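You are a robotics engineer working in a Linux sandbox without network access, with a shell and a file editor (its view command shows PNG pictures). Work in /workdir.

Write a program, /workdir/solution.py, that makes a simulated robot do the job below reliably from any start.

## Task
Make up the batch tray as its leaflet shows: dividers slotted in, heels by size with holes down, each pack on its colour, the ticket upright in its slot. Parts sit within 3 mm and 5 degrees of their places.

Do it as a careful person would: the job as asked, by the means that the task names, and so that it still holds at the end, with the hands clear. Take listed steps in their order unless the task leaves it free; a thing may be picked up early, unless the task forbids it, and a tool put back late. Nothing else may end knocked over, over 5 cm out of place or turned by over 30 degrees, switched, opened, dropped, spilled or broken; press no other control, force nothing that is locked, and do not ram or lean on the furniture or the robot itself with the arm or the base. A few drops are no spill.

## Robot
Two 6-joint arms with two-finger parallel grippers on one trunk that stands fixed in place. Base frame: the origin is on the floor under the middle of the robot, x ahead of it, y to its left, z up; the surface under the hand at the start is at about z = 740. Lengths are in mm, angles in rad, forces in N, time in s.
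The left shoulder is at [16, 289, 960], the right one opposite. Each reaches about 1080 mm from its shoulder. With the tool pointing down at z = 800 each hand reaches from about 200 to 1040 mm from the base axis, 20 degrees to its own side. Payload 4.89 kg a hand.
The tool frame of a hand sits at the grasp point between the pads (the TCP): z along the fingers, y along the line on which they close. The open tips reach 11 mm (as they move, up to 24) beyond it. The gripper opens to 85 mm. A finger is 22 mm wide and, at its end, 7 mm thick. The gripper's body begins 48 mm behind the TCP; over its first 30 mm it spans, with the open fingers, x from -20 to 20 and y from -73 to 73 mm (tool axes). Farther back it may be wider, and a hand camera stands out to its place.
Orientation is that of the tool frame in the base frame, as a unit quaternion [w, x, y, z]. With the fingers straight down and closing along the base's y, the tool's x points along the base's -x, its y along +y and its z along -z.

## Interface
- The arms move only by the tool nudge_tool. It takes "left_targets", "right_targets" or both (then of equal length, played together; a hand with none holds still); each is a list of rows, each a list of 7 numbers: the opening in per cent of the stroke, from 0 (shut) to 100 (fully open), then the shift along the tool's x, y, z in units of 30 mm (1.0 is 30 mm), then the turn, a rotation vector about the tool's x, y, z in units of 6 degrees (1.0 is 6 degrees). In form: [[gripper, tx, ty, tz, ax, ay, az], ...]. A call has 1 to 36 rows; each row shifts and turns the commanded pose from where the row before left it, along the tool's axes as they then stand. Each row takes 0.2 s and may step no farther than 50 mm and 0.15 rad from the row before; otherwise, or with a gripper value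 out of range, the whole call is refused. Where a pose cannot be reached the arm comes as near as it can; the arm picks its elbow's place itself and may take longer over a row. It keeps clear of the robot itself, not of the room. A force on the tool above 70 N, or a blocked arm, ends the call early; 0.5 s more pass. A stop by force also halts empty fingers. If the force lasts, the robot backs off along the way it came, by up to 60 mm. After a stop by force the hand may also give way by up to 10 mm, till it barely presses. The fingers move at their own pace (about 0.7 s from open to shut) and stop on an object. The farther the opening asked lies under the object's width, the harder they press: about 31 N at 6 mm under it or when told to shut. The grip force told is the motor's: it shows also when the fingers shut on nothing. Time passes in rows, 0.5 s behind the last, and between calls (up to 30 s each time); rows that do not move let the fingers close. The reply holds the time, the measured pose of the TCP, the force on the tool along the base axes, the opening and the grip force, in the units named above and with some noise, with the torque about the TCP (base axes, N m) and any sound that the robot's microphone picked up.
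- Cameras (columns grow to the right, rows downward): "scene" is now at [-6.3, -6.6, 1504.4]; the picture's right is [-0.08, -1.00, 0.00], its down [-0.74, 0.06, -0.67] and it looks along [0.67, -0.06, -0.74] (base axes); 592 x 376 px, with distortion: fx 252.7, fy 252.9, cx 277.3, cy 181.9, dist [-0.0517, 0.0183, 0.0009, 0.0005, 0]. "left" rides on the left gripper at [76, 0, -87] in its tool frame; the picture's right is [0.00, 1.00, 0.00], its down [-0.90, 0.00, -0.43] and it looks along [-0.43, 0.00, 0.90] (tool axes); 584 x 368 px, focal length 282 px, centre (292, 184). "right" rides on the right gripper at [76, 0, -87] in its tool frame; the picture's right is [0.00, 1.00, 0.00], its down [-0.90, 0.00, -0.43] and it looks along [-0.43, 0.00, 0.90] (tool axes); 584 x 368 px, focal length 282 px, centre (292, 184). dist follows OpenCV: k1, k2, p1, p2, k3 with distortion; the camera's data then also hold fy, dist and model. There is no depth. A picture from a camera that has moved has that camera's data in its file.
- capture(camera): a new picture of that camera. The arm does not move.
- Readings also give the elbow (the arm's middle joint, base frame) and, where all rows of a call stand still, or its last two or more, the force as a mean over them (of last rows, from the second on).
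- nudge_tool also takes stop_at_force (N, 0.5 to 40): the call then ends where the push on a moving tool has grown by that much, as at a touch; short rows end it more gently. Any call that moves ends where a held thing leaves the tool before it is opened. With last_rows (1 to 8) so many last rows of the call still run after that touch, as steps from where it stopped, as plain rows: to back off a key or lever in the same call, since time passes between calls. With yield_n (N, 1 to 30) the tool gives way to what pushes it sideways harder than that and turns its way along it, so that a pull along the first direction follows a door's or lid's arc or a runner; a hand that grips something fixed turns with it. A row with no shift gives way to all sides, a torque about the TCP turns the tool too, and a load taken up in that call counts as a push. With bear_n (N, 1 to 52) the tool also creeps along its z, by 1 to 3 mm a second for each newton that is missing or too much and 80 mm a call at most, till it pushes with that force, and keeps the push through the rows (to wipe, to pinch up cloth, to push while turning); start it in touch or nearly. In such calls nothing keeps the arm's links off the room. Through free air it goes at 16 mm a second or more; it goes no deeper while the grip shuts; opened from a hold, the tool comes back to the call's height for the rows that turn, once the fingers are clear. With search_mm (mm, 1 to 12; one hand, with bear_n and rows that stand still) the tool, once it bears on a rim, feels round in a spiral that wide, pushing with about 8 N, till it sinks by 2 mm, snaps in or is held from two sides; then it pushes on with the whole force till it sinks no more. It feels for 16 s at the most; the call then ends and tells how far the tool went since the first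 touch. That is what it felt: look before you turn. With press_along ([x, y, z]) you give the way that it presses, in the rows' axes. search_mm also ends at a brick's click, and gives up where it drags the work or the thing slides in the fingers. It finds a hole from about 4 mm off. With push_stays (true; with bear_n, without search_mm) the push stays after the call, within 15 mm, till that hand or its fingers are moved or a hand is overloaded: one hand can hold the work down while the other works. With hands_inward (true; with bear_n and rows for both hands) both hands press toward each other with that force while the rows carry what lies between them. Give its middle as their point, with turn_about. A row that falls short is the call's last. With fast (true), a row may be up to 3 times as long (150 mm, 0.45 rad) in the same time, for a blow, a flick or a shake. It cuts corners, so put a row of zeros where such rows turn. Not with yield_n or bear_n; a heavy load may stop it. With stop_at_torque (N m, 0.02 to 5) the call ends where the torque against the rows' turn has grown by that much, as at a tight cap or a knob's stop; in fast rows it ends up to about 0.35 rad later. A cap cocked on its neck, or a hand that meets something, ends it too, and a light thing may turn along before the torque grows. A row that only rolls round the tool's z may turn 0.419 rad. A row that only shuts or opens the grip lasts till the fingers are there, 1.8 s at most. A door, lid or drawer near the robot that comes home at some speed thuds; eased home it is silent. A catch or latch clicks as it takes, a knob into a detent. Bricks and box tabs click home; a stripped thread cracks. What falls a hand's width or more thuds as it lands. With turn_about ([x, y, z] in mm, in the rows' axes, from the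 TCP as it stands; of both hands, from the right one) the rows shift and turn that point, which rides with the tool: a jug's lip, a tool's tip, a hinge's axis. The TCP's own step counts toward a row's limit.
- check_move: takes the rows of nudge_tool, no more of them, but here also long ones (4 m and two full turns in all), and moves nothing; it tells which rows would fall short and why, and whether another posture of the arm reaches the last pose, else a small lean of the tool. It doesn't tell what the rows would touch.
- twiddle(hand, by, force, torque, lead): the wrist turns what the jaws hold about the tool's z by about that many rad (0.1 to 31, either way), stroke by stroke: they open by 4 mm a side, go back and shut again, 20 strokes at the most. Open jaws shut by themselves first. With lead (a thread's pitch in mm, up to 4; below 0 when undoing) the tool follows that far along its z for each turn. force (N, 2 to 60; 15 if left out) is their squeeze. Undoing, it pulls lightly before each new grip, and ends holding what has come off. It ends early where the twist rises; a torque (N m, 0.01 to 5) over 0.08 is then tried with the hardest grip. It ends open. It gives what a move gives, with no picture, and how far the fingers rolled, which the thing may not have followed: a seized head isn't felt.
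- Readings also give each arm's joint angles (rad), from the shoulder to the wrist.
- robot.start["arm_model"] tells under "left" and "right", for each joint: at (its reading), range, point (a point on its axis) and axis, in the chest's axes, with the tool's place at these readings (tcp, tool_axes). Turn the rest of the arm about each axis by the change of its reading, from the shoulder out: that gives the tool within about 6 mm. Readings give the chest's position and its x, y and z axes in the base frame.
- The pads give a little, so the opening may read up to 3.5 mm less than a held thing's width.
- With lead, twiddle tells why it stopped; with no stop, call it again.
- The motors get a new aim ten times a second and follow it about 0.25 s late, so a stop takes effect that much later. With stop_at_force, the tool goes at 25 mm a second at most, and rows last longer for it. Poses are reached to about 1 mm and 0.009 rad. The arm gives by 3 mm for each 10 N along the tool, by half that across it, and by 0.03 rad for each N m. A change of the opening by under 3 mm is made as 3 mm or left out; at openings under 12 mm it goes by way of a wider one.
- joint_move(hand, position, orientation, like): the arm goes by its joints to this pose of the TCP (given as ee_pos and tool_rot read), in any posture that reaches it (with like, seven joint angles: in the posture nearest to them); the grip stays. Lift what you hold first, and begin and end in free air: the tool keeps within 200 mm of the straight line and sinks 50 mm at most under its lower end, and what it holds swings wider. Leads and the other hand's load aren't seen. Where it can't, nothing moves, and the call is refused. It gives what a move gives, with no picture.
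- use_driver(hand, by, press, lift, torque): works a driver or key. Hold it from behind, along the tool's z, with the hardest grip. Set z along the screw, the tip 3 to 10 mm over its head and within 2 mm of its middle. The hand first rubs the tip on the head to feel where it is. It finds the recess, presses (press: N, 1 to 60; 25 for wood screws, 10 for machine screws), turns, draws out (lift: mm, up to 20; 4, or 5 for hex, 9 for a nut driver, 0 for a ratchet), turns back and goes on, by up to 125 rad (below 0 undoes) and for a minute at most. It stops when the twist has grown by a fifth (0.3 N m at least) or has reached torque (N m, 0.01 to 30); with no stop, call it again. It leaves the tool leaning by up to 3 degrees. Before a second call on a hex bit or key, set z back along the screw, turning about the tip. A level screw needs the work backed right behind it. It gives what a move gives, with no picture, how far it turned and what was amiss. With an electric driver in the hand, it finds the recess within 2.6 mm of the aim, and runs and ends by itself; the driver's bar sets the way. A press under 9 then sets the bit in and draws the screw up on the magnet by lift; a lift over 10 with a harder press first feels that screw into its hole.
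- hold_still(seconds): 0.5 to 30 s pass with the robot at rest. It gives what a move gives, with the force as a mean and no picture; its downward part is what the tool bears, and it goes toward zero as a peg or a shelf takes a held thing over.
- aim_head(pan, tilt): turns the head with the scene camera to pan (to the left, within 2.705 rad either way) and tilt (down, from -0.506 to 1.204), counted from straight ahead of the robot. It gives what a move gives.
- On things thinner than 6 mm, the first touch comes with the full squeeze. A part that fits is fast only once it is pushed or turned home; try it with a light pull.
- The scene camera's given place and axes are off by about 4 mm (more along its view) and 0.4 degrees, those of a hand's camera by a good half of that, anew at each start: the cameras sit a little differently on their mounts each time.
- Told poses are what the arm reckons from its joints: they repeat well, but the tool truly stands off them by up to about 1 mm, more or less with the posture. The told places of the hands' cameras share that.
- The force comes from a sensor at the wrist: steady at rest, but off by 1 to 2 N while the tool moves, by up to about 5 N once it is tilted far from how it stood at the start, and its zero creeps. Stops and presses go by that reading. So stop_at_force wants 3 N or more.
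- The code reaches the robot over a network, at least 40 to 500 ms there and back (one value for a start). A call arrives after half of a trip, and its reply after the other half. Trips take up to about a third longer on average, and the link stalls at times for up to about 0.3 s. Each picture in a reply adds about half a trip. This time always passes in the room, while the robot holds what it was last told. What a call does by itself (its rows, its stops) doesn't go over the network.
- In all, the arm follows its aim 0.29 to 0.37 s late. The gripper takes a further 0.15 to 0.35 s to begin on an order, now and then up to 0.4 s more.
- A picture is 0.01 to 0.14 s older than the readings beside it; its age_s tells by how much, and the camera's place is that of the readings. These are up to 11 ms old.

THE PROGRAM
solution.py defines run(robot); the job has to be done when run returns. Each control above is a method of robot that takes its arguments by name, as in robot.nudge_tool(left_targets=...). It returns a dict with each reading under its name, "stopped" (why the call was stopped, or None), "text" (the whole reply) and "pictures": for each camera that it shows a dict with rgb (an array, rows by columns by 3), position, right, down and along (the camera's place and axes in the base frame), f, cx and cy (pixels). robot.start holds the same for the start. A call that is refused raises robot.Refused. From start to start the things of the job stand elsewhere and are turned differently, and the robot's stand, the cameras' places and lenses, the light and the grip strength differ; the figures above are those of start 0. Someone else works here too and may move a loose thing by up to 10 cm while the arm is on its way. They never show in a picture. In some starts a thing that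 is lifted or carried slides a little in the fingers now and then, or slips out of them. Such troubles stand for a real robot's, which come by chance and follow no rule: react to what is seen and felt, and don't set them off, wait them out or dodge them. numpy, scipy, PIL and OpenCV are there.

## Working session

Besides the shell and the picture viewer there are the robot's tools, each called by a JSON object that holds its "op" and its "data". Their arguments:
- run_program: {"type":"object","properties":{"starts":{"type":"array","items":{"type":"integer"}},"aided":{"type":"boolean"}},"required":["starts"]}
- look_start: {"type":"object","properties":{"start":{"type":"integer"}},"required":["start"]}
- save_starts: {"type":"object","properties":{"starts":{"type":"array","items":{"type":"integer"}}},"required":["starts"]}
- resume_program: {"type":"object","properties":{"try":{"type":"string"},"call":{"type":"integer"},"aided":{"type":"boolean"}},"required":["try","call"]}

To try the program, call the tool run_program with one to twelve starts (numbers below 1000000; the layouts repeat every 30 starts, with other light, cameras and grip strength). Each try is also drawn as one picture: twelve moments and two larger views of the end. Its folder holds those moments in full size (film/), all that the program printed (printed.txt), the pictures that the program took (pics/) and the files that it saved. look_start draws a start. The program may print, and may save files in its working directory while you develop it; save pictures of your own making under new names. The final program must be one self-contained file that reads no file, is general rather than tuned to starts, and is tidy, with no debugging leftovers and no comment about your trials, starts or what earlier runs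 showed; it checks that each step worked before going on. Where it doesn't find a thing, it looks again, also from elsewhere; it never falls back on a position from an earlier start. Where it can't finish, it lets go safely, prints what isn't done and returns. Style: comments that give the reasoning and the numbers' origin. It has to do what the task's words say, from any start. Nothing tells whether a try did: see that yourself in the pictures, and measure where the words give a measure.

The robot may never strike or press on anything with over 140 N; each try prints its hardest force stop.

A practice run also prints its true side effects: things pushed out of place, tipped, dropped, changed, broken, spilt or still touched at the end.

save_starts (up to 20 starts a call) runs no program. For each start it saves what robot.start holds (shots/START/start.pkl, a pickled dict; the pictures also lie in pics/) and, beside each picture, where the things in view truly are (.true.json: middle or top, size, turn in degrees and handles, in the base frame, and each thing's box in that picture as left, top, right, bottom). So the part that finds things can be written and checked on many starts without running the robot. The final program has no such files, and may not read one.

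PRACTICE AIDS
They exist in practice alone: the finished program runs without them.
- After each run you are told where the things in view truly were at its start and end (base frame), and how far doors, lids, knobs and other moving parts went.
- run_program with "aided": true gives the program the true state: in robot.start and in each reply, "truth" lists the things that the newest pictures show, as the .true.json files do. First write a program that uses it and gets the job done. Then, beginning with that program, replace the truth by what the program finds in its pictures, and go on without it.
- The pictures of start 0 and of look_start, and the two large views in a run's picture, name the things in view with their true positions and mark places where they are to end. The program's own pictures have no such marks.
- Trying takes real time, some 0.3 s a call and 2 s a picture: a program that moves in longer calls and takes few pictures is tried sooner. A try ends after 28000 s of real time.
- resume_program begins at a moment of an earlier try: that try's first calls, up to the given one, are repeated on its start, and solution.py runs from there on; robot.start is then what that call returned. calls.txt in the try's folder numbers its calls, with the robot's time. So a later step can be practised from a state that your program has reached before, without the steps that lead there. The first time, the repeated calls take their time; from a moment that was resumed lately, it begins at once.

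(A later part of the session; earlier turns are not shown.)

```bash
cd /workdir && cat solution.py | sed -n 1,520p
```

```text
"""Make up the batch tray: dividers, heels, packs and ticket, in the leaflet's order.

Every thing is found by fitting a model of its edges to pictures of the hand cameras. Since loose
things can be moved meanwhile, a part is looked at right before it is taken, and the tray right
before the part goes in. The part is then measured where it lies, and corrected if it is off. One
that is gone from its place or from the fingers is looked for and taken again, however it lies.

Lengths are in mm, angles in rad, forces in N; a pose is a 4 x 4 matrix in the base frame.
"""
import collections
import contextlib
import copy
import functools
import itertools

import cv2
import numpy as np
from scipy import ndimage
from scipy.spatial import ConvexHull
from scipy.spatial.transform import Rotation

DEG = np.pi / 180
HANDS = ("left", "right")
SIDE = {"left": 1, "right": -1}
OTHER = {"left": "right", "right": "left"}


# ------------------------------------------------------------------------------------ poses

def frame(position=(0, 0, 0), turn=(0, 0, 0)):
    pose = np.eye(4)
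    pose[:3, :3] = cv2.Rodrigues(np.array(turn, float))[0]
    pose[:3, 3] = position
    return pose


def flat(x, y, z, yaw=0.0):
    return frame((x, y, z), (0, 0, yaw))


def pitched(angle):
    return frame(turn=(0, angle, 0))


def raised(pose, height):
    return frame((0, 0, height)) @ pose


def inverse(pose):
    return np.linalg.inv(pose)


def apply(pose, points):
    return np.asarray(points, float) @ pose[:3, :3].T + pose[:3, 3]


def offset(a, b):
    """Shift and rotation vector that lead from pose a to pose b, in a's axes."""
    step = inverse(a) @ b
    return np.r_[step[:3, 3], Rotation.from_matrix(step[:3, :3]).as_rotvec()]


def distance(a, b):
    return np.linalg.norm(a[:2, 3] - b[:2, 3])


def yaw_of(pose):
    return np.arctan2(pose[1, 0], pose[0, 0])


def is_level(pose):
    return pose[2, 2] > np.cos(0.5 * DEG)


def wrap(angle):
    return (angle + np.pi) % (2 * np.pi) - np.pi


def corners(xs, ys, zs):
    return np.array(list(itertools.product(xs, ys, zs)), float)


# ----------------------------------------------------------------------------------- shapes
# All sizes were measured on close pictures of the parts. The tray's frame lies on the bench under
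# the middle of its inside: x along its length toward the packs, y toward the ticket's slot.
# A part's frame lies in the middle of its underside and is parallel to the tray's once it is in.

BENCH = 740.0                   # height of the bench top
FLOOR, RIM = 6.0, 28.0          # the tray's floor and the top of its walls, over the bench
INSIDE = (160.0, 117.0)         # half length and half width between the walls
WALL = 8.0
ROWS = {"large": 78.0, "medium": 0.0, "small": -78.0, "red": 78.0, "white": 0.0, "grey": -78.0}
HEEL_COLUMNS = (-119.0, -37.0)
PACK_COLUMN = 82.0
LONG_SLOTS, SHORT_SLOTS = (39.0, -39.0), (-78.0, 4.0)   # the long dividers are notched at SHORT_SLOTS
TICKET_SLOT = (82.0, 132.0)
RIB = (6.2, 6.5)                # how far the ribs beside a divider's slot reach from the wall and from the slot's middle

DIVIDER_LENGTH = {"long": 318.8, "short": 232.8}
DIVIDER_THICKNESS, DIVIDER_HEIGHT = 4.0, 22.0
NOTCH = [(-4.3, 0), (-2.4, 3.5), (-2.4, 11), (2.4, 11), (2.4, 3.5), (4.3, 0)]      # along the edge, depth
TICKET_SIZE = (66.0, 2.0, 55.0)
TICKET_IN_STAND, TICKET_IN_SLOT = 8.0, 12.0     # heights of its lower edge over the bench
RACK = (("short", -45.0), ("short", -15.0), ("long", 15.0), ("long", 45.0))     # across the rack
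HEEL_SIZE = {"large": (60.0, 51.0, 17.2), "medium": (53.0, 45.0, 14.9), "small": (46.0, 39.0, 12.3)}
HEEL_SLOPE = 0.158              # the top rises toward the round back; the third size is its middle
HEEL_WIDEST = 0.103             # so many lengths behind the middle
HEEL_TAPER = 0.92               # the size of the underside, which has the holes, against that of the top
PACK_HEIGHT = 21.5
# The top cover is 0.85 mm larger all round than the printed patch, and lies a little askew on its stack.
TOP_COVER = {"red": (1.0, 0.2, 0.35 * DEG), "white": (-0.3, -1.0, 0.55 * DEG), "grey": (1.1, 0.6, -1.5 * DEG)}

# Right halves of the coloured patches, from the hollow side to the bulging side.
PACK_HALF = {
    "red": [(0, -12.1), (8, -12.5), (19.4, -14.2), (51.3, -22.6), (57, -23.5), (59.2, -22.8),
            (63, -19.1), (68.3, -15.5), (70.5, -12), (71.5, -7.5), (70.3, -3.9), (66.7, -0.9),
            (55, 6.7), (38.5, 15.4), (30.5, 18.6), (20.5, 21.7), (8, 23.7), (0, 24.2)],
    "white": [(0, -12.2), (6, -12.3), (15.4, -13.7), (27.8, -16.7), (49, -23), (53.3, -23.5),
              (54.8, -22.9), (58, -18.6), (64, -15.1), (66.3, -10.5), (67, -5), (62.9, -1.1), (55, 4.8),
              (45.3, 10.8), (36.3, 15.5), (28.1, 18.9), (19.1, 21.9), (9.4, 23.7), (0, 24.1)],
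    "grey": [(0, -12.2), (5.3, -12.3), (15.9, -14.1), (44.8, -22.8), (48.7, -23.1), (52.7, -18.6),
             (58.9, -15.3), (61.3, -11), (62.1, -5.5), (58.6, -1.6), (50.8, 4.6), (42.9, 10),
             (30.6, 16.8), (17.5, 21.4), (9.6, 23.1), (0, 23.7)],
}

# The letters printed in the heels' cells, clockwise, so that the bright floor is on the left.
LETTER = {
    "large": [(8.8, -11.2), (-7.8, -11.2), (-7.8, 11.3), (-3.5, 11.3), (-3.5, -7.5), (8.8, -7.5)],
    "medium": [(-9.7, -9.1), (-9.7, 9.5), (-4.5, 9.5), (-0.1, -4), (4.3, 9.5), (9.4, 9.5), (9.4, -9.1),
               (6.2, -9.1), (6.2, 4.8), (1.2, -9.1), (-1.2, -9.1), (-6.5, 4.8), (-6.5, -9.1)],
    "small": [(-6.3, -10.2), (-9, -7.8), (-9.7, -5.4), (-6, -4.8), (-3.3, -7.6), (0.9, -8.1),
              (3.9, -7.3), (5.2, -4.6), (2.9, -2.1), (-4.2, -0.3), (-7.5, 1.5), (-8.9, 4.7),
              (-8.2, 8.5), (-5.5, 10.7), (-1.9, 11.6), (3.7, 11.3), (6.4, 10.2), (8.3, 6.8),
              (4.9, 5.9), (2.6, 8.2), (-1.2, 8.7), (-3.8, 7.8), (-4.8, 5.4), (-2.9, 3.2), (4.4, 1.4),
              (7.7, -0.3), (9.4, -4.5), (8.6, -7.9), (6, -10.2), (2.9, -11.2), (-2.8, -11.2)],
}

# What an edge looks like: brighter on its left, an outline that may step either way, or a thin
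# dark line. ABSENT marks where a BRIGHT_LEFT edge must not go on: in a notch or past an end.
BRIGHT_LEFT, OUTLINE, LINE, ABSENT = range(4)


def heel_outline(size):
    """Anticlockwise: a flat front, nearly straight flanks and half an ellipse for the back."""
    length, width, _ = HEEL_SIZE[size]
    arc = np.linspace(-np.pi / 2, np.pi / 2, 25)
    back = np.c_[length * (HEEL_WIDEST + (0.5 - HEEL_WIDEST) * np.cos(arc)), width / 2 * np.sin(arc)]
    return np.r_[[(-length / 2, -0.465 * width)], back, [(-length / 2, 0.465 * width)]]


def pack_outline(colour):
    half = np.array(PACK_HALF[colour], float)
    return np.r_[half, half[-2:0:-1] * (-1, 1)]


def grown(outline, margin):
    side = np.roll(outline, -1, 0) - outline
    after = side[:, ::-1] * (1, -1) / np.linalg.norm(side, axis=1)[:, None]
    before = np.roll(after, 1, 0)
    return outline + margin * (before + after) / (1 + np.sum(before * after, 1))[:, None]


def rectangle(half_x, half_y):
    return np.array([(-half_x, -half_y), (half_x, -half_y), (half_x, half_y), (-half_x, half_y)])


def at_height(outline, z):
    outline = np.asarray(outline, float)
    return np.c_[outline, np.broadcast_to(z, len(outline))]


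def along(path, spacing):
    """Points at about that spacing along a path, and its direction at each."""
    steps = np.diff(path, axis=0)
    lengths = np.linalg.norm(steps, axis=1)
    starts = np.r_[0, np.cumsum(lengths)]
    count = max(1, round(starts[-1] / spacing))
    stations = (np.arange(count) + 0.5) * starts[-1] / count
    piece = np.searchsorted(starts, stations) - 1
    tangents = steps[piece] / lengths[piece, None]
    return path[piece] + tangents * (stations - starts[piece])[:, None], tangents


class Model:
    """Points along a thing's edges, and boxes of its own that can hide them, in its frame."""

    def __init__(self, through=(0, 0, 0), solid=None):
        self.through = np.array(through, float)     # from a plate's face to its back
        self.planes = None if solid is None else ConvexHull(solid).equations
        self.points, self.tangents = np.zeros((0, 3)), np.zeros((0, 3))
        self.kinds = np.zeros(0, int)
        self.boxes, self.relief = [], None

    def trace(self, path, kind, spacing=2.0, closed=True):
        path = np.array(path, float)
        points, tangents = along(np.r_[path, path[:1]] if closed else path, spacing)
        self.points, self.tangents = np.r_[self.points, points], np.r_[self.tangents, tangents]
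        self.kinds = np.r_[self.kinds, np.full(len(points), kind)]
        return self

    def join(self, other, pose):
        self.points = np.r_[self.points, apply(pose, other.points)]
        self.tangents = np.r_[self.tangents, other.tangents @ pose[:3, :3].T]
        self.kinds = np.r_[self.kinds, other.kinds]
        return self

    def block(self, points, margin):
        """Hide what lies behind the box round these points. Edges on its top stay in view."""
        self.boxes.append((points.min(0) - (margin, margin, -0.05), points.max(0) + (margin, margin, -0.05)))
        return self

    def among(self, relief):
        """The same model, but hidden where the things in that relief stand in front of it."""
        model = copy.copy(self)
        model.relief = relief
        return model

    def contour(self, pose, eye):
        """The points in the base frame.

        A plate's narrow side is as bright as its face once it is turned up by 15 degrees; its far edge then shows.
        """
        points, through = apply(pose, self.points), pose[:3, :3] @ self.through
        outward = np.cross(through, self.tangents @ pose[:3, :3].T)
        bright = (outward[:, 2] > np.sin(15 * DEG) * np.linalg.norm(through)) & (np.sum(outward * (eye - points), 1) > 0)
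        return points + bright[:, None] * through

    def facing(self, pose, eye):
        """On a solid, an edge shows where a face beside it is turned to the eye by 6 degrees or more."""
        if self.planes is None:
            return np.ones(len(self.points), bool)
        ray = apply(inverse(pose), eye) - self.points
        nearer = self.points + ray / np.linalg.norm(ray, axis=1)[:, None]
        return (nearer @ self.planes[:, :3].T + self.planes[:, 3]).max(1) > np.sin(6 * DEG)

    def in_sight(self, pose, eye):
        clear = self.facing(pose, eye)
        if self.relief:
            points = apply(pose, self.points)
            rays = points + (eye - points) / (eye - points)[:, 2:] * np.arange(1.0, RIM, 2)[:, None, None]
            clear &= self.relief.depths(rays).max(0) < 2
        ray = apply(inverse(pose), eye) - self.points + 1e-9
        for low, high in self.boxes:
            a, b = (low - self.points) / ray, (high - self.points) / ray
            enter, leave = np.minimum(a, b).max(1), np.maximum(a, b).min(1)
            # A box behind the point does not hide it, but the point is then no part of an outline.
            clear &= (enter > leave) | ((leave < 0) & (self.kinds != OUTLINE))
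        return clear


class Kind:
    """A kind of part: its footprint, its height and the edges that show when it is the right way up."""

    def __init__(self, name, family, outline, height, model, rest=0.0):
        self.name, self.family, self.outline, self.height, self.upright = name, family, outline, height, model
        self.rest = rest        # height of its underside over the bench before it is taken
        self.faces = {}         # of a plate, the edges that show when its side +y or -y is up
        self.all_round = None   # of a heel, the edges on all its sides, for when it has turned over
        self.half_length = outline[:, 0].max()
        ring = along(np.r_[outline, outline[:1]], 6.0)[0]
        self.body = np.concatenate([at_height(ring, z) for z in np.linspace(0, height, 4)])
        self.middle = frame((0, 0, height / 2))

    def model(self, pose):
        if self.all_round and pose[2, 2] < np.cos(58 * DEG):
            return self.all_round
        # From 25 degrees on, a plate's face shows more of itself than its thin top.
        return self.faces[np.sign(pose[2, 1])] if self.faces and abs(pose[2, 1]) > 0.42 else self.upright

    def straightened(self, pose):
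        """Upright, with its top where it was."""
        return flat(*apply(pose, (0, 0, self.height))[:2], pose[2, 3], yaw_of(pose))

    def __str__(self):
        return f"{self.name} {self.family}".strip()


def face_models(thickness, strokes):
    """Both faces of a plate from (path, kind, spacing); paths are in x and z, anticlockwise as seen from -y."""
    faces = {side: Model(through=(0, -side * thickness, 0)) for side in (1, -1)}
    for (side, face), (path, kind, spacing) in itertools.product(faces.items(), strokes):
        face.trace([(x, side * thickness / 2, z) for x, z in path][::-side], kind, spacing, closed=False)
    return faces


def trace_bar(model, pose, start, end, kind, spacing=3.0):
    """Both edges of a divider's bright top, from start to end along it."""
    for way in (1, -1):
        edge = [(x, -way * DIVIDER_THICKNESS / 2, DIVIDER_HEIGHT) for x in (start, end)[::way]]
        model.trace(apply(pose, edge), kind, spacing, closed=False)


def divider_kind(name):
    half, height = DIVIDER_LENGTH[name] / 2, DIVIDER_HEIGHT
    upper, lower = (SHORT_SLOTS, ()) if name == "long" else ((), LONG_SLOTS[::-1])
    mouths = [x + side * NOTCH[-1][0] for x in upper for side in (-1, 1)]
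    stops = [-half] + mouths + [half]
    top = Model()
    for start, end in zip(stops[::2], stops[1::2]):
        trace_bar(top, frame(), start, end, BRIGHT_LEFT)
    for start, end in zip(mouths[::2], mouths[1::2]):
        trace_bar(top, frame(), start + 1.5, end - 1.5, ABSENT, 1.0)
    for way in (1, -1):
        top.trace([(way * half, way * y, height) for y in (-1.2, 1.2)], BRIGHT_LEFT, 0.4, closed=False)
        trace_bar(top, frame(), way * (half + 22) - 18, way * (half + 22) + 18, ABSENT)
    kind = Kind(name, "divider", rectangle(half, DIVIDER_THICKNESS / 2), height, top, rest=6.0)
    profile = ([(-half, 0)] + [(x + dx, depth) for x in lower for dx, depth in NOTCH] + [(half, 0), (half, height)]
               + [(x - dx, height - depth) for x in upper[::-1] for dx, depth in NOTCH] + [(-half, height), (-half, 0)])
    # A wall or a strip of tape has two long edges too, so ends and notches get more points to the millimetre.
    strokes = [(edge, BRIGHT_LEFT, 4.0 if abs(edge[1][0] - edge[0][0]) > 10 else 1.8) for edge in zip(profile, profile[1:])]
    strokes += [([(x - 18 * way, z), (x + 18 * way, z)], ABSENT, 4.0)
                for x in (half + 22, -half - 22) for way, z in ((1, 0), (-1, height))]
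    kind.faces = face_models(DIVIDER_THICKNESS, strokes)
    return kind


def heel_kind(size):
    outline = heel_outline(size)
    top = at_height(outline, HEEL_SIZE[size][2] + HEEL_SLOPE * outline[:, 0])
    kind = Kind(size, "heel", outline, top[:, 2].max(), Model().trace(top, BRIGHT_LEFT))
    kind.body[:, 2] *= (HEEL_SIZE[size][2] + HEEL_SLOPE * kind.body[:, 0]) / kind.height
    underside = at_height(HEEL_TAPER * outline, 0)
    hollow = at_height(outline * (0.57, 0.485) - (0.064 * HEEL_SIZE[size][0], 0), 0)
    kind.all_round = Model(solid=np.r_[top, underside]).trace(top, OUTLINE).trace(underside, OUTLINE).trace(hollow, OUTLINE, 4)
    for corner in (0, -1):
        kind.all_round.trace([top[corner], underside[corner]], OUTLINE, closed=False)
    return kind


def pack_kind(colour):
    outline = grown(pack_outline(colour), 0.85)
    x, y, yaw = TOP_COVER[colour]
    top = apply(flat(x, y, 0, yaw), at_height(outline, PACK_HEIGHT))
    return Kind(colour, "pack", outline, PACK_HEIGHT, Model().trace(top, BRIGHT_LEFT))


def ticket_kind():
    length, thickness, height = TICKET_SIZE
    x, y = length / 2, thickness / 2
    standing, hidden = Model(), RIM - TICKET_IN_SLOT        # by its stand or its slot
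    for side in (1, -1):
        standing.trace([(-x, side * y, hidden), (-x, side * y, height), (x, side * y, height), (x, side * y, hidden)],
                       OUTLINE, closed=False)
        # All that shows of its ends from straight above.
        standing.trace([(side * x, -0.5, height), (side * x, 0.5, height)], OUTLINE, 0.2, closed=False)
    standing.block(corners((-x, x), (-y, y), (0, height)), -0.05)
    kind = Kind("", "ticket", rectangle(x, y), height, standing, rest=TICKET_IN_STAND)
    kind.faces = face_models(thickness, [([(-x, 0), (x, 0), (x, height), (-x, height), (-x, 0)], OUTLINE, 2.0)])
    return kind


DIVIDERS = {name: divider_kind(name) for name in DIVIDER_LENGTH}
HEELS = [heel_kind(size) for size in HEEL_SIZE]
PACKS = [pack_kind(colour) for colour in PACK_HALF]
TICKET = ticket_kind()
# The ticket when it has fallen on a face, with its top toward -y, and the ticket's own frame in that one.
CARD_OUTLINE = rectangle(TICKET_SIZE[0] / 2, TICKET_SIZE[2] / 2)
CARD = Kind("fallen", "ticket", CARD_OUTLINE, TICKET_SIZE[1], Model().trace(at_height(CARD_OUTLINE, TICKET_SIZE[1]), OUTLINE))
TICKET_ON_CARD = frame((0, TICKET_SIZE[2] / 2, TICKET_SIZE[1] / 2), (np.pi / 2, 0, 0))

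# The places in the tray's frame, in the leaflet's order. A plate that is the same at both ends may stand either way round.
PLACES = {
    DIVIDERS["long"]: [flat(0, y, FLOOR) for y in LONG_SLOTS],
    DIVIDERS["short"]: [flat(x, 0, FLOOR, way * np.pi / 2) for x in SHORT_SLOTS for way in (1, -1)],
    **{kind: [flat(x, ROWS[kind.name], FLOOR) for x in HEEL_COLUMNS] for kind in HEELS},
    **{kind: [flat(PACK_COLUMN, ROWS[kind.name], FLOOR)] for kind in PACKS},
    TICKET: [flat(*TICKET_SLOT, TICKET_IN_SLOT, yaw) for yaw in (0, np.pi)],
}


def tray_model(contents=(), dividers=True):
    """The prints on the tray's floor and the tops of its ribs and dividers; contents are (kind, pose in the tray)."""
    model, z = Model(), FLOOR + 0.3
    for size, x in itertools.product(HEEL_SIZE, HEEL_COLUMNS):
        model.trace(at_height(heel_outline(size) + (x, ROWS[size]), z), LINE, 4)
        model.trace(at_height(np.add(LETTER[size], (x, ROWS[size])), z), BRIGHT_LEFT, 3)
    for colour in PACK_HALF:
        model.trace(at_height(pack_outline(colour) + (PACK_COLUMN + 0.2, ROWS[colour]), z), OUTLINE, 4)
    x, y = INSIDE
    for way in (1, -1):
        model.block(corners((way * x, way * (x + WALL)), (-y, y), (FLOOR, RIM)), 1.5)
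        model.block(corners((-x, x), (way * y, way * (y + WALL)), (FLOOR, RIM)), 1.5)
        slots = [flat(way * x, slot, RIM, np.pi * (way > 0)) for slot in LONG_SLOTS]       # each with x out of its wall
        slots += [flat(slot, way * y, RIM, -way * np.pi / 2) for slot in SHORT_SLOTS]
        for slot, side in itertools.product(slots, (1, -1)):
            # A rib's outer side and its front, which is 2 mm wide, short of their corners.
            for edge, spacing in (([(1.5, RIB[1]), (5.5, RIB[1])], 1.0), ([(RIB[0], 6.0), (RIB[0], 5.0)], 0.5)):
                model.trace(apply(slot, at_height(edge, 0) * (1, -side, 1))[::side], BRIGHT_LEFT, spacing, closed=False)
    for kind, pose in contents:
        model.block(apply(pose, kind.body), 1.5)
        if dividers and kind.family == "divider" and is_level(pose):
            half = kind.half_length - 8        # short of the ribs
            trace_bar(model, pose, -half, half, BRIGHT_LEFT, 6.0)
    return model

# ----------------------------------------------------------------------------------- vision

BURNT = 248     # a colour this bright has run into the camera's limit


def tip_reach(opening):
    """How far the finger tips stand beyond the TCP: they swing on 57.5 mm links."""
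    return np.sqrt(57.5 ** 2 - (opening / 2 - 5.5) ** 2) - 33.0


def finger_bodies(opening):
    """Convex pieces of both fingers in the tool frame: pad, its backing and the linkage."""
    y, tip = opening / 2, tip_reach(opening)
    finger = [corners((-11, 11), (y, y + 7), (tip - 38, tip)),
              np.r_[corners((-8, 8), (y + 7,), (tip - 42, tip - 5)), corners((-8, 8), (y + 13.5,), (tip - 42, tip - 9))],
              np.r_[corners((-15, 15), (y, y + 33), (tip - 41,)), corners((-20, 20), (7, 70), (-72,))]]
    return finger + [piece * (1, -1, 1) for piece in finger]


HAND_BODIES = [np.r_[corners((-20, 20), (-20, 20), (-48,)), corners((-56, 42), (-72, 72), (-80, -95)),
                     corners((-56, 56), (-56, 56), (-300,))],
               corners((40, 100), (-24, 24), (-80, -130))]


class View:
    """A hand camera's picture, with its place and the parts of it that hands and loads hide."""

    def __init__(self, hand, picture, mount, spill=0.0):
        axes = np.column_stack([picture["right"], picture["down"], picture["along"]])
        self.told = frame(picture["position"], Rotation.from_matrix(axes).as_rotvec())
        self.hand, self.mount, self.spill = hand, mount, spill
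        self.f = picture["f"]
        # The given centre counts from the picture's corner, the arrays from the first pixel's middle.
        self.centre = np.array([picture["cx"], picture["cy"]]) - 0.5
        self.image = cv2.GaussianBlur(np.asarray(picture["rgb"], np.float32), (0, 0), 0.6)
        self.free = np.zeros(self.image.shape[:2], np.uint8)
        self.free[3:-3, 3:-3] = 1
        # Most of a picture is plain, so the median step between pixels tells the grain.
        self.grain = 1.0 + 2.0 * np.median(np.abs(self.image[:, 2:] - self.image[:, :-2]))

    @property
    def pose(self):
        return self.told @ frame(self.mount[:3], self.mount[3:])

    def project(self, points):
        local = apply(inverse(self.pose), points)
        return local[..., :2] / np.maximum(local[..., 2:], 5.0) * self.f + self.centre, local

    def rays(self, pixels):
        """For each pixel, the step along its ray that goes 1 mm deeper into the picture."""
        level = (pixels - self.centre) / self.f
        return np.concatenate([level, np.ones_like(level[..., :1])], -1) @ self.pose[:3, :3].T

    def paint(self, mask, points, value, margin):
        pixels, local = self.project(points)
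        if local[:, 2].max() > 20:
            hull = cv2.convexHull(np.round(pixels).astype(np.int32))
            cv2.fillConvexPoly(mask, hull, value)
            cv2.polylines(mask, [hull], True, value, 2 * margin)

    def hide(self, points, margin=3):
        self.paint(self.free, points, 0, margin)

    def sample(self, pixels, source=None):
        pixels = pixels.astype(np.float32)
        return cv2.remap(self.image if source is None else source, pixels[..., 0], pixels[..., 1],
                         cv2.INTER_LINEAR)

    def shows(self, points):
        return self.sample(self.project(points)[0][None], self.free)[0] > 0

    def is_white(self, pixels):
        return self.sample(pixels[None])[0].min(1) > BURNT

    def colours(self, points, source=None):
        pixels = self.project(points)[0][None]
        return self.sample(pixels, source)[0][self.sample(pixels, self.free)[0] > 0]

    def plan(self, grid):
        """The picture redrawn on a level grid of points, and where that is not hidden."""
        pixels, local = self.project(grid)
        cell = np.linalg.norm(grid[0, 1] - grid[0, 0]) * self.f / max(np.median(local[..., 2]), 50)
        smooth = cv2.GaussianBlur(self.image, (0, 0), max(0.3, 0.4 * cell))
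        return self.sample(pixels, smooth), self.sample(pixels, self.free) > 0


class Match:
    """Where a model's visible edges show in a picture, looking up to reach mm to either side.

    Per point: off, how far beside it the edge lies (px); clear, how plain that edge is (0 to 1);
    scale, the size of a millimetre (px); by_pose and by_mount, how the point moves across its edge
    with the thing's pose and with the camera's.
    """

    def __init__(self, view, model, pose, reach):
        points = model.contour(pose, view.pose[:3, 3])
        pixels, local = view.project(points)
        tangent = view.project(points + model.tangents @ pose[:3, :3].T)[0] - pixels
        scale = view.f / np.maximum(local[:, 2], 5.0)
        length = np.linalg.norm(tangent, axis=1)
        self.seen = seen = (view.shows(points) & (length > 0.25 * scale)
                            & model.in_sight(pose, view.pose[:3, 3]))
        self.reach, self.scale, self.kinds = reach, scale[seen], model.kinds[seen]
        local, tangent = local[seen], tangent[seen] / length[seen, None]
        normal = tangent[:, ::-1] * (1, -1)
        self.off = self.clear = np.zeros(0)
        if seen.any():
            self.off, self.clear = self.search(view, pixels[seen], tangent, normal)
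        in_camera = np.c_[normal, -np.sum(normal * local[:, :2], 1) / local[:, 2]] * self.scale[:, None]
        in_thing = in_camera @ view.pose[:3, :3].T @ pose[:3, :3]
        self.by_pose = np.c_[in_thing, np.cross(model.points[seen], in_thing)]
        self.by_mount = -np.c_[in_camera, np.cross(local, in_camera)]

    def search(self, view, pixels, tangent, normal):
        span = max(2.5, self.reach * np.median(self.scale))
        steps = np.arange(-np.ceil(2 * span) - 3, np.ceil(2 * span) + 4) / 2     # half pixels
        across = pixels[:, None] + normal[:, None] * steps[:, None]
        profile = sum(view.sample(across + k * tangent[:, None]) for k in (-1, 0, 1)) / 3
        # The colour that shows a step best counts: where red and green are burnt out, blue may not be.
        # And against the white patch, wood is not brighter but only warmer.
        rise = profile[:, 5:-1] - profile[:, 1:-5]
        brighter = np.maximum(rise.max(2), (rise[..., 0] - rise[..., 2]) / np.sqrt(2))
        dip = (profile[:, 6:] + profile[:, :-6] - 2 * profile[:, 3:-3]).mean(2)
        kinds, steps = self.kinds[:, None], steps[3:-3]
        response = np.select([kinds == LINE, kinds == OUTLINE], [dip, np.abs(rise).max(2)], brighter)
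```

```bash
cd /workdir && cat src/6_plan.py
```

```text
# --------------------------------------------------------------------------------- planning

HOVER = 75.0        # from this far over its grasp a part lies in the middle of the hand's picture
RELEASE = 2.0       # the fingers open this much beyond a part's width to let it go
MOST_FALL = 9.0     # where the fingers do not fit beside a heel or pack, it may be let go this far up
MOST_SLANT = 58 * DEG       # beyond this the gripper's body comes down to the bench
RELAY_POINT = (580.0, 0.0, 930.0)       # between the arms, 160 mm over the tray
RELAY_GAP = 55.0    # along a divider that both hands hold; their linkages are 40 mm wide
# To scoop the fallen ticket up, the open fingers come at 45 degrees and this far below their grasp: the
# upper one then passes 7 mm over it, and the lower one 5 mm under its overhanging top.
SCOOP_OPENING, SCOOP_DROP = 42, 34.0


@functools.cache
def hand_points(opening):
    """Points all over the fingers, the gripper and its camera."""
    return np.concatenate([np.linspace(a, b, 12) for body in finger_bodies(opening) + HAND_BODIES
                           for a, b in itertools.combinations(body, 2)])


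def tool_at(tips, yaw, width, lean=0.0, roll=0.0):
    """The tool's pose with the middle between its finger tips at that point."""
    return flat(*tips, yaw) @ frame(turn=(roll, 0, 0)) @ pitched(lean) @ DOWN @ frame((0, 0, -tip_reach(width)))


def hovering(tool):
    """Straight back along the fingers, which costs no reach when they lean outward."""
    return tool @ frame((0, 0, -HOVER))


def scooping(card, grasp):
    """The tool's pose with the fallen ticket in its grasp, once that is tipped up about its foot."""
    return card @ TICKET_ON_CARD @ frame(turn=(-np.pi / 4, 0, 0)) @ grasp.take


# take and hold are the tool's pose in the part's frame before and after the fingers shut; gap is the
# least room between the open fingers and the part.
Grasp = collections.namedtuple("Grasp", "price take hold width gap")
Plan = collections.namedtuple("Plan", "price hand grasp goal")
Relay = collections.namedtuple("Relay", "price hand grasp goal onward")


def by_price(options):
    return sorted(options, key=lambda option: option[0])


def pack_section(kind, x):
    """Middle, direction and width of a pack's arc at x."""
    ring = along(np.r_[kind.outline, kind.outline[:1]], 0.25)[0]
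    yaw = -np.arcsin(x / 125.0)     # the radius of its middle line
    on_line = ring[np.abs(apply(inverse(flat(x, 0, 0, yaw)), at_height(ring, 0))[:, 0]) < 0.3]
    near, far = on_line[on_line[:, 1].argmin()], on_line[on_line[:, 1].argmax()]
    return *(near + far) / 2, yaw, np.linalg.norm(far - near)


def grip_spots(kind, lifting):
    """Where a part can be gripped: x, y, the direction of the pads, width, top, depth and price."""
    if kind.family == "heel":
        length, width, height = HEEL_SIZE[kind.name]
        x = HEEL_WIDEST * length - 2        # the straight flanks lie in front of the widest place
        # A heel is widest at its top, so 7 mm of it are enough, and the fingers stay out of its cell.
        return [(x, 0, 0, width, height + HEEL_SLOPE * x, 7, 0),
                (0, 0, np.pi / 2, length, height - HEEL_SLOPE * length / 2, 5, 8)]
    if kind.family == "pack":
        # Held off its middle, it swings down by 20 degrees once it is lifted.
        return [(*pack_section(kind, x), PACK_HEIGHT, 7, abs(x) / 1.5) for x in ((0,) if lifting else (0, -28, 28))]
    if kind.family == "divider":
        # Clear of the notches, and of the long dividers that a short one crosses.
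        xs = (-12, 22, -46, 56, -105, 100, -145, 145) if kind.name == "long" else (0, -16, 16, -64, 64, -102, 102)
        return [(x, 0, 0, DIVIDER_THICKNESS, DIVIDER_HEIGHT, 15, abs(x - xs[0]) / 4) for x in xs]
    # As deep as leaves the finger tips 13 mm over its slot.
    return [(x, 0, 0, TICKET_SIZE[1], TICKET_SIZE[2], 26, abs(x) / 5) for x in (0, -18, 18)]


@functools.cache
def grasps(kind, lifting=True):
    """The ways to take a part, the plainest first.

    A lean about the line on which the fingers close gains reach and leaves the pads upright. A roll
    across it is for what cannot be reached otherwise: one finger then stands higher than the other.
    """
    found = []
    rolls = [0] if kind.family == "divider" else range(-20, 21, 4)
    spots = [spot + (3.0,) for spot in grip_spots(kind, lifting)]
    if kind.family in ("heel", "pack"):     # for tight places: less deep, and with less room beside the part
        spots += [(*spot[:5], 4, spot[6] + 16, 1.5) for spot in grip_spots(kind, lifting)]
    for spot, flip, lean, roll in itertools.product(spots, (0, np.pi), range(-42, 43, 7), rolls):
        x, y, yaw, width, top, depth, price, gap = spot
        price += abs(lean) / 3 + abs(roll) * 2
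        lean, roll = lean * DEG, roll * DEG
        step = width / 2 * np.sin(abs(roll))
        z = max(top - depth - step, 1 + 11 * np.sin(abs(lean)) + step + 7 * np.sin(abs(roll)))
        if kind is TICKET:
            # The pads tip the ticket to their own slant, over the edge of its stand's 30 mm foot.
            hold = tool_at((x, y, z), yaw + flip, width, lean)
            edge = frame((0, -15 * np.sign(roll), -kind.rest))
            take = edge @ frame(turn=(roll, 0, 0)) @ inverse(edge) @ hold
            found.append(Grasp(price, take, hold, width, 8 + (top + kind.rest) * np.sin(abs(roll))))
        elif z + step < top - 3.5:
            take = tool_at((x, y, z), yaw + flip, width, lean, roll)
            # A pack gives more on its bulging side than on its hollow one, and so moves that way in the grip.
            hold = frame((0, -1.1, 0)) @ take if kind.family == "pack" else take
            found.append(Grasp(price, take, hold, width, gap + step))
    return by_price(found)


def edge_grasps(kind, side):
    """The ways to take a divider by its two long edges when its side +y or -y is up."""
    lying, found = kind.middle @ frame(turn=(-side * np.pi / 2, 0, 0)), []
    xs = np.linspace(-1, 1, 19) * (kind.half_length - 10)
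    for x, flip, lean, beyond in itertools.product(xs, (0, np.pi), (0, -12, 12, -24, 24), (3, -0.3, -1.3)):
        z = -DIVIDER_THICKNESS / 2 - beyond + 11 * np.sin(abs(lean) * DEG)
        hold = lying @ tool_at((x, 0, z), flip, DIVIDER_HEIGHT, lean * DEG)
        found.append(Grasp(abs(x) / 15 + abs(lean) / 2 + 2 * (3 - beyond), hold, hold, DIVIDER_HEIGHT, 2.5))
    return by_price(found)


def heel_top(kind):
    return frame((0, 0, HEEL_SIZE[kind.name][2]), (0, -np.arctan(HEEL_SLOPE), 0))


def holes_up(kind):
    """The pose of a heel that rests on its top, against the ground under it."""
    return frame(turn=(np.pi, 0, 0)) @ inverse(heel_top(kind))


def tipped(kind, grasp, angle):
    """A heel tipped up over the edge of its underside, so that the hand in that grasp stands more upright."""
    axis = np.cross((0, 0, 1), grasp.hold[:3, 2]) + 1e-9
    turn = frame(turn=angle * axis / np.linalg.norm(axis))
    edge = kind.body[apply(turn, kind.body)[:, 2].argmin()]
    return frame(edge) @ turn @ frame(-edge)


@functools.cache
def all_round_grasps(kind):
    """The ways to take a heel that has turned over: across it, along it or by its faces."""
    length, width, height = HEEL_SIZE[kind.name]
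    found = []
    for (price, yaw, span), flip, lean, shallow in itertools.product(
            ((0, 0, width - 1), (8, 90, length - 1)), (0, 180), np.arange(-110, 111, 5) * DEG, (0, 5)):
        # Leaning fingers go on past the middle, so that the pads lie over it.
        tips = (-8 * np.sin(lean), 0, 1.5 + shallow + 11 * abs(np.sin(lean)))
        found.append((price + shallow + 10 * abs(lean), flat(0, 0, 0, (yaw + flip) * DEG) @ tool_at(tips, 0, span, lean), span))
    for yaw, roll in itertools.product(np.arange(0, 360, 15) * DEG, (1, -1)):
        # The pads meet the wedge where it is thickest under them.
        reach = apply(flat(0, 0, 0, yaw), corners((-11, 11), (-6 * roll, -width / 2 * roll), (0,)))
        span = height + HEEL_SLOPE * reach[:, 0].max()
        found.append((6, flat(0, 0, 0, yaw) @ tool_at((0, -6 * roll, span / 2), 0, span, roll=roll * np.pi / 2), span))
    return by_price(Grasp(price, *2 * [inverse(holes_up(kind)) @ tool], span, 3.0) for price, tool, span in found)


def scoop_grasps():
    """The ways to take the fallen ticket.

    The fingers aim 16 mm deep, which keeps the lower one off the bench. The ticket clings to that one
    where it was first touched, some 8 mm from its top, and its foot slides away by the rest.
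    """
    _, width, height = TICKET_SIZE
    return [Grasp(abs(x) / 5 + abs(lean) / 3, *(tool_at((x, 0, height - depth), flip, width, lean * DEG) for depth in (16, 8)), width, 0)
            for x, flip, lean in itertools.product((0, -18, 18), (0, np.pi), range(-28, 29, 7))]


def presses(kind, pose):
    """The ways to set the finger tips on a part's top to slide it: apart if it lies level, or else together."""
    if kind.family == "heel":
        spots, yaws, opening = [(0, heel_top(kind))], (0, 180), HEEL_SIZE[kind.name][1] - 20
    else:
        spots, yaws, opening = [(0, frame((0, 0, kind.height)))], range(0, 360, 45), 26
        if not is_level(pose):
            # Pressed at its lowest place, it does not drag along what it rests on.
            rim = at_height(grown(kind.outline, -4.0), kind.height)
            heights = apply(pose, rim)[:, 2]
            lowest = rim[heights < heights.min() + 1.5].mean(0)
            spots = [(20 * (1 - share), frame(lowest * (share, share, 1))) for share in (1, 0.7, 0.35, 0)]
    opening, found = opening * is_level(pose), []
    tips = corners((-11, 11), (-opening / 2 - 7, opening / 2 + 7), (tip_reach(opening),))
    for (price, top), yaw, lean in itertools.product(spots, yaws, range(-42, 43, 7)):
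        tool = tool_at((0, 0, 0), yaw * DEG, opening, lean * DEG)
        if not is_level(pose):
            tool = inverse(pose @ top) @ flat(*(pose @ top)[:3, 3], yaw_of(pose)) @ tool
        # The fingers touch with whatever of their tips comes first.
        ends = apply(tool, tips)
        hold = top @ frame(-ends[ends[:, 2] < ends[:, 2].min() + 0.8].mean(0)) @ tool
        found.append(Grasp(price + abs(lean) / 3, hold, hold, opening, 0))
    return by_price(found)


class Planner:
    """Chooses hand and grasp for one part among the things as they now stand. Prices are about in mm of error risked."""

    def __init__(self, scene, part):
        self.scene, self.part, self.kind = scene, part, part.kind
        self.relief = scene.relief(without=part)

    def fits(self, tool, opening):
        return self.relief.lift_needed(tool, hand_points(round(opening))) <= 0.5

    def opening(self, grasp, tool):
        """The widest opening, up to 6 mm a side more than needed, from which the fingers shut on the part alone."""
        widths = [grasp.width + 1] + [min(STROKE, grasp.width + 2 * (grasp.gap + spare)) for spare in (0, 2, 4, 6)]
        free = list(itertools.takewhile(lambda width: self.fits(tool, width), widths))[1:]
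        return min(free[::-1], key=lambda width: self.doubt(tool, width), default=None)

    def doubt(self, tool, opening):
        return self.scene.surroundings.doubt(tool, hand_points(round(opening))[::2])

    def fall(self, grasp, tool):
        return max(0.0, self.relief.lift_needed(tool, hand_points(round(grasp.width + RELEASE))))

    def risk(self, tool, opening):
        """The price of perhaps meeting a strange thing, or whatever stopped the hand before."""
        misses = [offset(tool, shunned) / np.repeat([15, 15 * DEG], 3) for shunned in self.part.shunned]
        return 200 * np.sqrt(self.doubt(tool, opening)) + sum(30 * np.exp(-miss @ miss) for miss in misses)

    def strain(self, hand, *tools, spare=0.0):
        """Short reaches and a wrist far from its stops leave room for corrections."""
        price = 0.0
        for tool in tools:
            if tool[2, 2] > -np.cos(MOST_SLANT) or not (posture := Posture(hand, tool)).possible(spare):
                return np.inf
            # The wrist's housing stands out by some 70 mm, and has to stay over the tray.
            if posture.knuckle[2] < BENCH + RIM + 77 and self.scene.surroundings.inland(posture.knuckle) > -70:
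                return np.inf
            price = max(price, posture.stretch / 300 + abs(posture.roll) / 2)
        return price

    def price_to_take(self, hand, grasp, pose):
        tool = pose @ grasp.take
        price = grasp.price + self.strain(hand, tool, hovering(tool))
        opening = self.opening(grasp, tool) if price < np.inf else None
        return price + self.risk(tool, opening) if opening else np.inf

    def price_to_put(self, hand, grasp, goal):
        tool = goal @ grasp.hold
        # In the tray the goal is still to be corrected by sight and touch, and is reached from over the rim.
        price = (self.strain(hand, tool, raised(tool, RIM + clearance(self.kind)), spare=4)
                 if self.scene.over_tray(goal) else self.strain(hand, tool, hovering(tool)))
        if price < np.inf:
            fall = self.fall(grasp, tool)
            most = MOST_FALL if self.kind.family in ("heel", "pack") else 0.5
            price += fall + self.risk(tool, grasp.width) if fall <= most else np.inf
        return price

    def onward(self, hand, grasp, goals, paid=0.0, limit=np.inf):
        """The cheapest of goals, a list of (price, pose), for a hand that holds the part; None if none is under limit."""
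        best = None
        for price, goal in by_price(goals):
            if paid + price >= limit:
                break
            price += paid + self.price_to_put(hand, grasp, goal)
            if price < limit:
                best, limit = Plan(price, hand, grasp, goal), price
        return best

    def cheapest(self, choices, goals_for):
        """The cheapest plan with one of those grasps and one of the goals that go with it, or None."""
        best, limit = None, np.inf
        for grasp, hand in itertools.product(choices, HANDS):
            if grasp.price < limit and (paid := self.price_to_take(hand, grasp, self.part.pose)) < limit:
                best = self.onward(hand, grasp, goals_for(grasp), paid, limit) or best
                limit = best.price if best else limit
        return best

    def move(self, goals):
        """The cheapest way for one hand to take the part to one of goals, or None."""
        return self.cheapest(grasps(self.kind), lambda grasp: goals)

    def righting(self):
        """For a heel that has turned over: a move that stands it on an edge, from where it settles on its underside.

        It would balance at 72 degrees. From holes up, the hand has to lean by 55 degrees one way and then
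        the other; where there is no room for that, the heel is first laid in the open as it is.
        """
        kind, choices = self.kind, all_round_grasps(self.kind)
        places = [place for place in self.scene.resting_places(self.part) if not self.scene.over_tray(place)]
        leaning = [grasp for grasp in choices
                   if grasp.hold[2, 2] < np.cos(62 * DEG) and (holes_up(kind) @ grasp.hold)[2, 2] < -np.cos(MOST_SLANT)]
        in_the_open = [(20 + min(self.price_to_take(hand, grasp, pose) for grasp in leaning for hand in HANDS), pose)
                       for pose in (place @ holes_up(kind) for place in places)]

        def goals_for(grasp):
            stances = [(price, tipped(kind, grasp, angle * DEG)) for price, angle in ((0, 45), (4, 54), (10, 61))]
            return in_the_open + [(price, place @ stance) for price, stance in stances for place in places]

        return self.cheapest(choices, goals_for)

    def stopovers(self, goals):
        """The resting places from which one hand can go on to one of goals, with the price of that."""
        ways = (self.onward(hand, grasp, goals) for grasp, hand in itertools.product(grasps(self.kind), HANDS))
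        ways = list(itertools.islice(filter(None, ways), 16))
        places = [(min((way.price + self.price_to_take(way.hand, way.grasp, place) for way in ways), default=np.inf), place)
                  for place in self.scene.resting_places(self.part)]
        return [place for place in places if place[0] < np.inf]

    def relay(self, goals):
        """For a divider on its side: one hand takes it by its edges, and the other from that one by its faces.

        A quarter turn would lay one hand on the bench. So each hand turns by an eighth, to its own side.
        """
        side, best, limit = np.sign(self.part.pose[2, 1]), None, np.inf
        for hand, yaw in itertools.product(HANDS, (0, -25, 25)):
            way_round = 0 if side == SIDE[hand] else 180
            station = (flat(*RELAY_POINT, (way_round + yaw) * DEG) @ frame(turn=(side * np.pi / 4, 0, 0))
                       @ inverse(self.kind.middle))
            seconds = [self.onward(OTHER[hand], grasp, goals, grasp.price + self.strain(
                OTHER[hand], station @ grasp.hold, hovering(station @ grasp.hold))) for grasp in grasps(self.kind)]
            seconds = by_price(filter(None, seconds))
            for grasp in edge_grasps(self.kind, side):
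                second = next((plan for plan in seconds
                               if abs(plan.grasp.hold[0, 3] - grasp.hold[0, 3]) >= RELAY_GAP), None)
                if second and grasp.price + second.price < limit:
                    price = (second.price + abs(yaw) / 10 + self.strain(hand, station @ grasp.hold)
                             + self.price_to_take(hand, grasp, self.part.pose))
                    if price < limit:
                        best, limit = Relay(price, hand, grasp, station, second), price
        return best

    def holds(self):
        """The ways to get hold of the part without lifting it, as (price, hand, grasp).

        The finger tips' rubber holds a heel better than the wood under it does. A pack has to be gripped.
        """
        pose = self.part.pose
        if self.kind.family == "pack":
            found = [(self.price_to_take(hand, grasp, pose), hand, grasp)
                     for grasp, hand in itertools.product(grasps(self.kind, lifting=False), HANDS)]
        else:
            found = [(press.price + self.strain(hand, tool, hovering(tool), spare=4) + self.risk(tool, press.width), hand, press)
                     for press, hand in itertools.product(presses(self.kind, pose), HANDS)
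                     if self.fits(tool := pose @ press.hold, press.width)]
        return by_price(hold for hold in found if hold[0] < np.inf)

    def slide(self, goal):
        """The cheapest way to slide the part to goal, or None."""
        return next((Plan(price, hand, grasp, goal) for price, hand, grasp in self.holds
                     if self.strain(hand, goal @ grasp.hold, spare=4) < np.inf
                     and self.fits(goal @ grasp.hold, grasp.width + RELEASE)), None)

    def make_room(self):
        """For a part that the fingers cannot get round: the shortest slide to where they can, or None."""
        kind, pose = self.kind, self.part.pose
        x, y, _ = (pose @ kind.middle)[:3, 3]
        lying = flat(x, y, BENCH + FLOOR * self.scene.over_tray(pose), yaw_of(pose))

        def sunk(shift, turn):
            """How much of it would be in other things, if it lay level there."""
            return np.mean(self.relief.depths(apply(frame(shift) @ lying @ flat(0, 0, 0, turn), kind.body)) > 1)

        shifts = [(x, y, 0) for x, y in itertools.product(range(-60, 61, 4), repeat=2)]
        turns = np.array((0, 22, -22, 45, -45) if is_level(pose) else (0,)) * DEG
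        moves = by_price((np.hypot(*shift[:2]) + abs(turn) / DEG / 2, np.array(shift), turn)
                         for shift, turn in itertools.product(shifts, turns))
        plain, fallback = [grasp for grasp in grasps(kind) if grasp.price < 17 and grasp.hold[2, 2] < -0.98], None
        for _, shift, turn in moves:
            if sunk(shift, turn) or max(sunk(t * shift, t * turn) for t in (0.25, 0.5, 0.75)) > sunk(0 * shift, 0) + 0.03:
                continue
            end = frame(shift) @ lying @ flat(0, 0, 0, turn)
            goal = end @ inverse(lying) @ pose
            if self.scene.surroundings.inland(end[:3, 3]) > 30 and any(
                    self.price_to_take(hand, grasp, end) < 30 for grasp in plain for hand in HANDS):
                if plan := self.slide(goal):
                    return plan
            elif not is_level(pose):        # at least it comes to lie level
                fallback = fallback or self.slide(goal)
        return fallback


class CardPlanner(Planner):
    """Finds the fallen ticket a way to the bench's front edge, and a grasp there."""

    def __init__(self, scene, card):
        super().__init__(scene, card)
        # The toll for sliding it by one cell is 1, and 1 more for each cell of it that is in another thing.
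        surroundings = scene.surroundings
        self.cell, self.cells = surroundings.cell, surroundings.cells
        blocked = (self.relief.heights[::self.cell, ::self.cell] > 0) | (surroundings.heights > 0) | surroundings.brink
        outline = (at_height(CARD_OUTLINE, 0) @ card.pose[:3, :3].T)[:, :2] / self.cell + 15
        footprint = cv2.fillConvexPoly(np.zeros((31, 31), np.float32), np.round(outline).astype(np.int32), 1)
        self.tolls = 1 + cv2.filter2D(blocked.astype(np.float32), -1, cv2.GaussianBlur(footprint, (0, 0), 1.5))

    def tolls_to(self, point):
        """From each cell, the sum of the tolls on the cheapest way to point."""
        total = np.full_like(self.tolls, 1e9)
        total[self.cells(point)] = 0
        for _ in range(max(total.shape)):
            total = np.minimum(total, cv2.erode(total, None) + self.tolls)
        return total

    def touches(self, points):
        return self.relief.depths(points).max() > -0.5 or self.scene.surroundings.doubt(frame(), points) > 0

    def straight_slide(self, goal, freely):
        """A slide on which the hand meets nothing, and if freely, neither does the ticket; or None."""
        for price, hand, press in self.holds:
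            start, end = self.part.pose @ press.hold, goal @ press.hold
            if self.strain(hand, end, hovering(end), spare=4) < np.inf:
                dared, top = self.doubt(start, press.width), apply(inverse(press.hold), CARD.upright.points)
                if all(self.strain(hand, tool) < np.inf and self.fits(tool, press.width)
                       and self.doubt(tool, press.width) <= dared and not (freely and self.touches(apply(tool, top)))
                       for tool in path(hand, start, end, 12.0, 0.15)):
                    return Plan(price, hand, press, goal)
        return None

    def fan(self, longest):
        """Straight shifts in 36 directions, cell by cell, and the cells that they lead to."""
        ways, lengths = np.arange(0, 360, 10) * DEG, np.arange(self.cell, longest, self.cell)
        shifts = np.c_[np.cos(ways), np.sin(ways), 0 * ways][:, None] * lengths[:, None]
        return shifts, self.cells(self.part.pose[:3, 3] + shifts)

    def toward(self, place, longest):
        """The next slide on the way to place, or None."""
        pose, turning = self.part.pose, self.turning_place(place)
        goal = place if abs(wrap(yaw_of(place) - yaw_of(pose))) < 3 * DEG else turning
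        if distance(pose, goal) < longest and (plan := self.straight_slide(goal, freely=True)):
            return plan
        shifts, cells = self.fan(longest)
        # Way made now is counted cheaper, and none under 24 mm is tried, so that the slides are few and long.
        totals = np.cumsum(0.8 * self.tolls[cells] - 0.3, 1) + self.tolls_to(turning[:3, 3])[cells]
        plans = (self.straight_slide(frame(shift) @ pose, freely=False)
                 for shift in shifts[:, 5:].reshape(-1, 3)[np.argsort(totals[:, 5:], None)[:200:4]])
        return next(filter(None, plans), None)

    def pushes(self, shift, toll):
        """The ways to push the ticket's edge with the shut fingers, where it stands at least 4 mm over their tips."""
        pose, fingers = self.part.pose, hand_points(0)
        lane = flat(*pose[:2, 3], BENCH, np.arctan2(shift[1], shift[0]))
        rim, card = apply(inverse(lane) @ pose, CARD.upright.points), Relief().draw([apply(pose, CARD.upright.points)])
        run_up = -8 * lane[:3, 0]
        for aside, yaw, lean in itertools.product((0, -12, 12), (90, 270, 0, 180), range(-42, 43, 14)):
            x, _, z = min(rim[np.abs(rim[:, 1] - aside) < 8], key=lambda point: point[0])
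            hold = lane @ tool_at((x - 13, aside, 0), yaw * DEG, 0, lean * DEG)
            lift = 2 + max(self.relief.lift_needed(frame(step) @ hold, fingers) for step in np.linspace(run_up, shift, 9))
            hold = raised(hold, lift)
            take, end = frame(run_up) @ hold, frame(shift) @ hold
            if lift < z - 4 and all(card.lift_needed(take @ frame((0, 0, -back)), fingers) < 0 for back in (0, 15, 30)):
                price = toll + abs(lean) / 3 + abs(aside) / 4 + lift / 2 + self.risk(take, 0) + self.risk(end, 0)
                grasp = Grasp(price, inverse(pose) @ take, inverse(pose) @ hold, 0, 0)
                for hand in HANDS:
                    yield Plan(price + self.strain(hand, hovering(take), take, end, hovering(end)), hand, grasp, frame(shift) @ pose)

    def shove(self):
        """The push of 52 to 80 mm that best brings the ticket off what it leans on and into the open, or None."""
        shifts, cells = self.fan(82)
        shifts, totals = shifts[:, 12:], (np.cumsum(self.tolls[cells], 1) + 6 * self.tolls[cells])[:, 12:]
        plans = [plan for way, end in enumerate(totals.argmin(1)) for plan in self.pushes(shifts[way, end], totals[way, end] / 20)]
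        return next((plan for plan in by_price(plans) if plan.price < np.inf), None)

    @staticmethod
    def turning_place(place):
        """The ticket turns with the fingers only while the bench is under both of their tips."""
        return frame((40, 0, 0)) @ place

    def can_scoop(self, place, plan, spare):
        """Whether all of the hand that comes lower than the ticket stays that far out from the bench's edge."""
        tool = scooping(place, plan.grasp)
        low = raised(tool, -SCOOP_DROP)
        points = apply(low, hand_points(SCOOP_OPENING))
        return (self.scene.surroundings.inland(points[self.relief.depths(points) > -3]).max() < -spare
                and self.strain(plan.hand, tool, low, hovering(low)) < np.inf)

    def scoops(self, goals):
        """Places over the edge, each with a plan from there to one of goals: first where it lies, if that will do."""
        pose, edge = self.part.pose, self.scene.surroundings.edge
        plans = [self.onward(hand, grasp, goals, grasp.price) for grasp, hand in itertools.product(scoop_grasps(), HANDS)]
        plans, tolls = by_price(filter(None, plans))[:24], self.tolls_to(pose[:3, 3])
        yield from ((pose, plan) for plan in plans if is_level(pose) and self.can_scoop(pose, plan, spare=2.5))
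        disc, found = level_grid((0, 0), 48, self.cell, 1).reshape(-1, 3), []
        # Its top has to point out over the edge; it may do so already.
        now = yaw_of(inverse(edge) @ pose)
        yaws = np.r_[np.linspace(-135, -45, 5) * DEG, now]
        for inland, y, yaw in itertools.product((14, 11, 8), range(-450, 451, 30), yaws):
            place, turn = edge @ flat(inland, y, 0, yaw), abs(wrap(yaw - now))
            turning = self.turning_place(place)[:3, 3]
            if not self.touches(turning + disc):
                # The farther in its middle, the safer it lies. A turn takes one more slide.
                price = tolls[self.cells(turning)] / 5 + abs(y) / 60 - 2 * inland + 12 * (turn > DEG) + 3 * turn
                found += [(price + plan.price, place, plan) for plan in plans]
        yield from ((place, plan) for _, place, plan in by_price(found) if self.can_scoop(place, plan, spare=5))


def clearance(kind):
    """How far over other things a part is carried: it may swing by 5 degrees in the fingers, and sink by 6 mm or, the ticket, by 18."""
    return (20 if kind.family == "ticket" else 8) + 0.1 * kind.half_length
```

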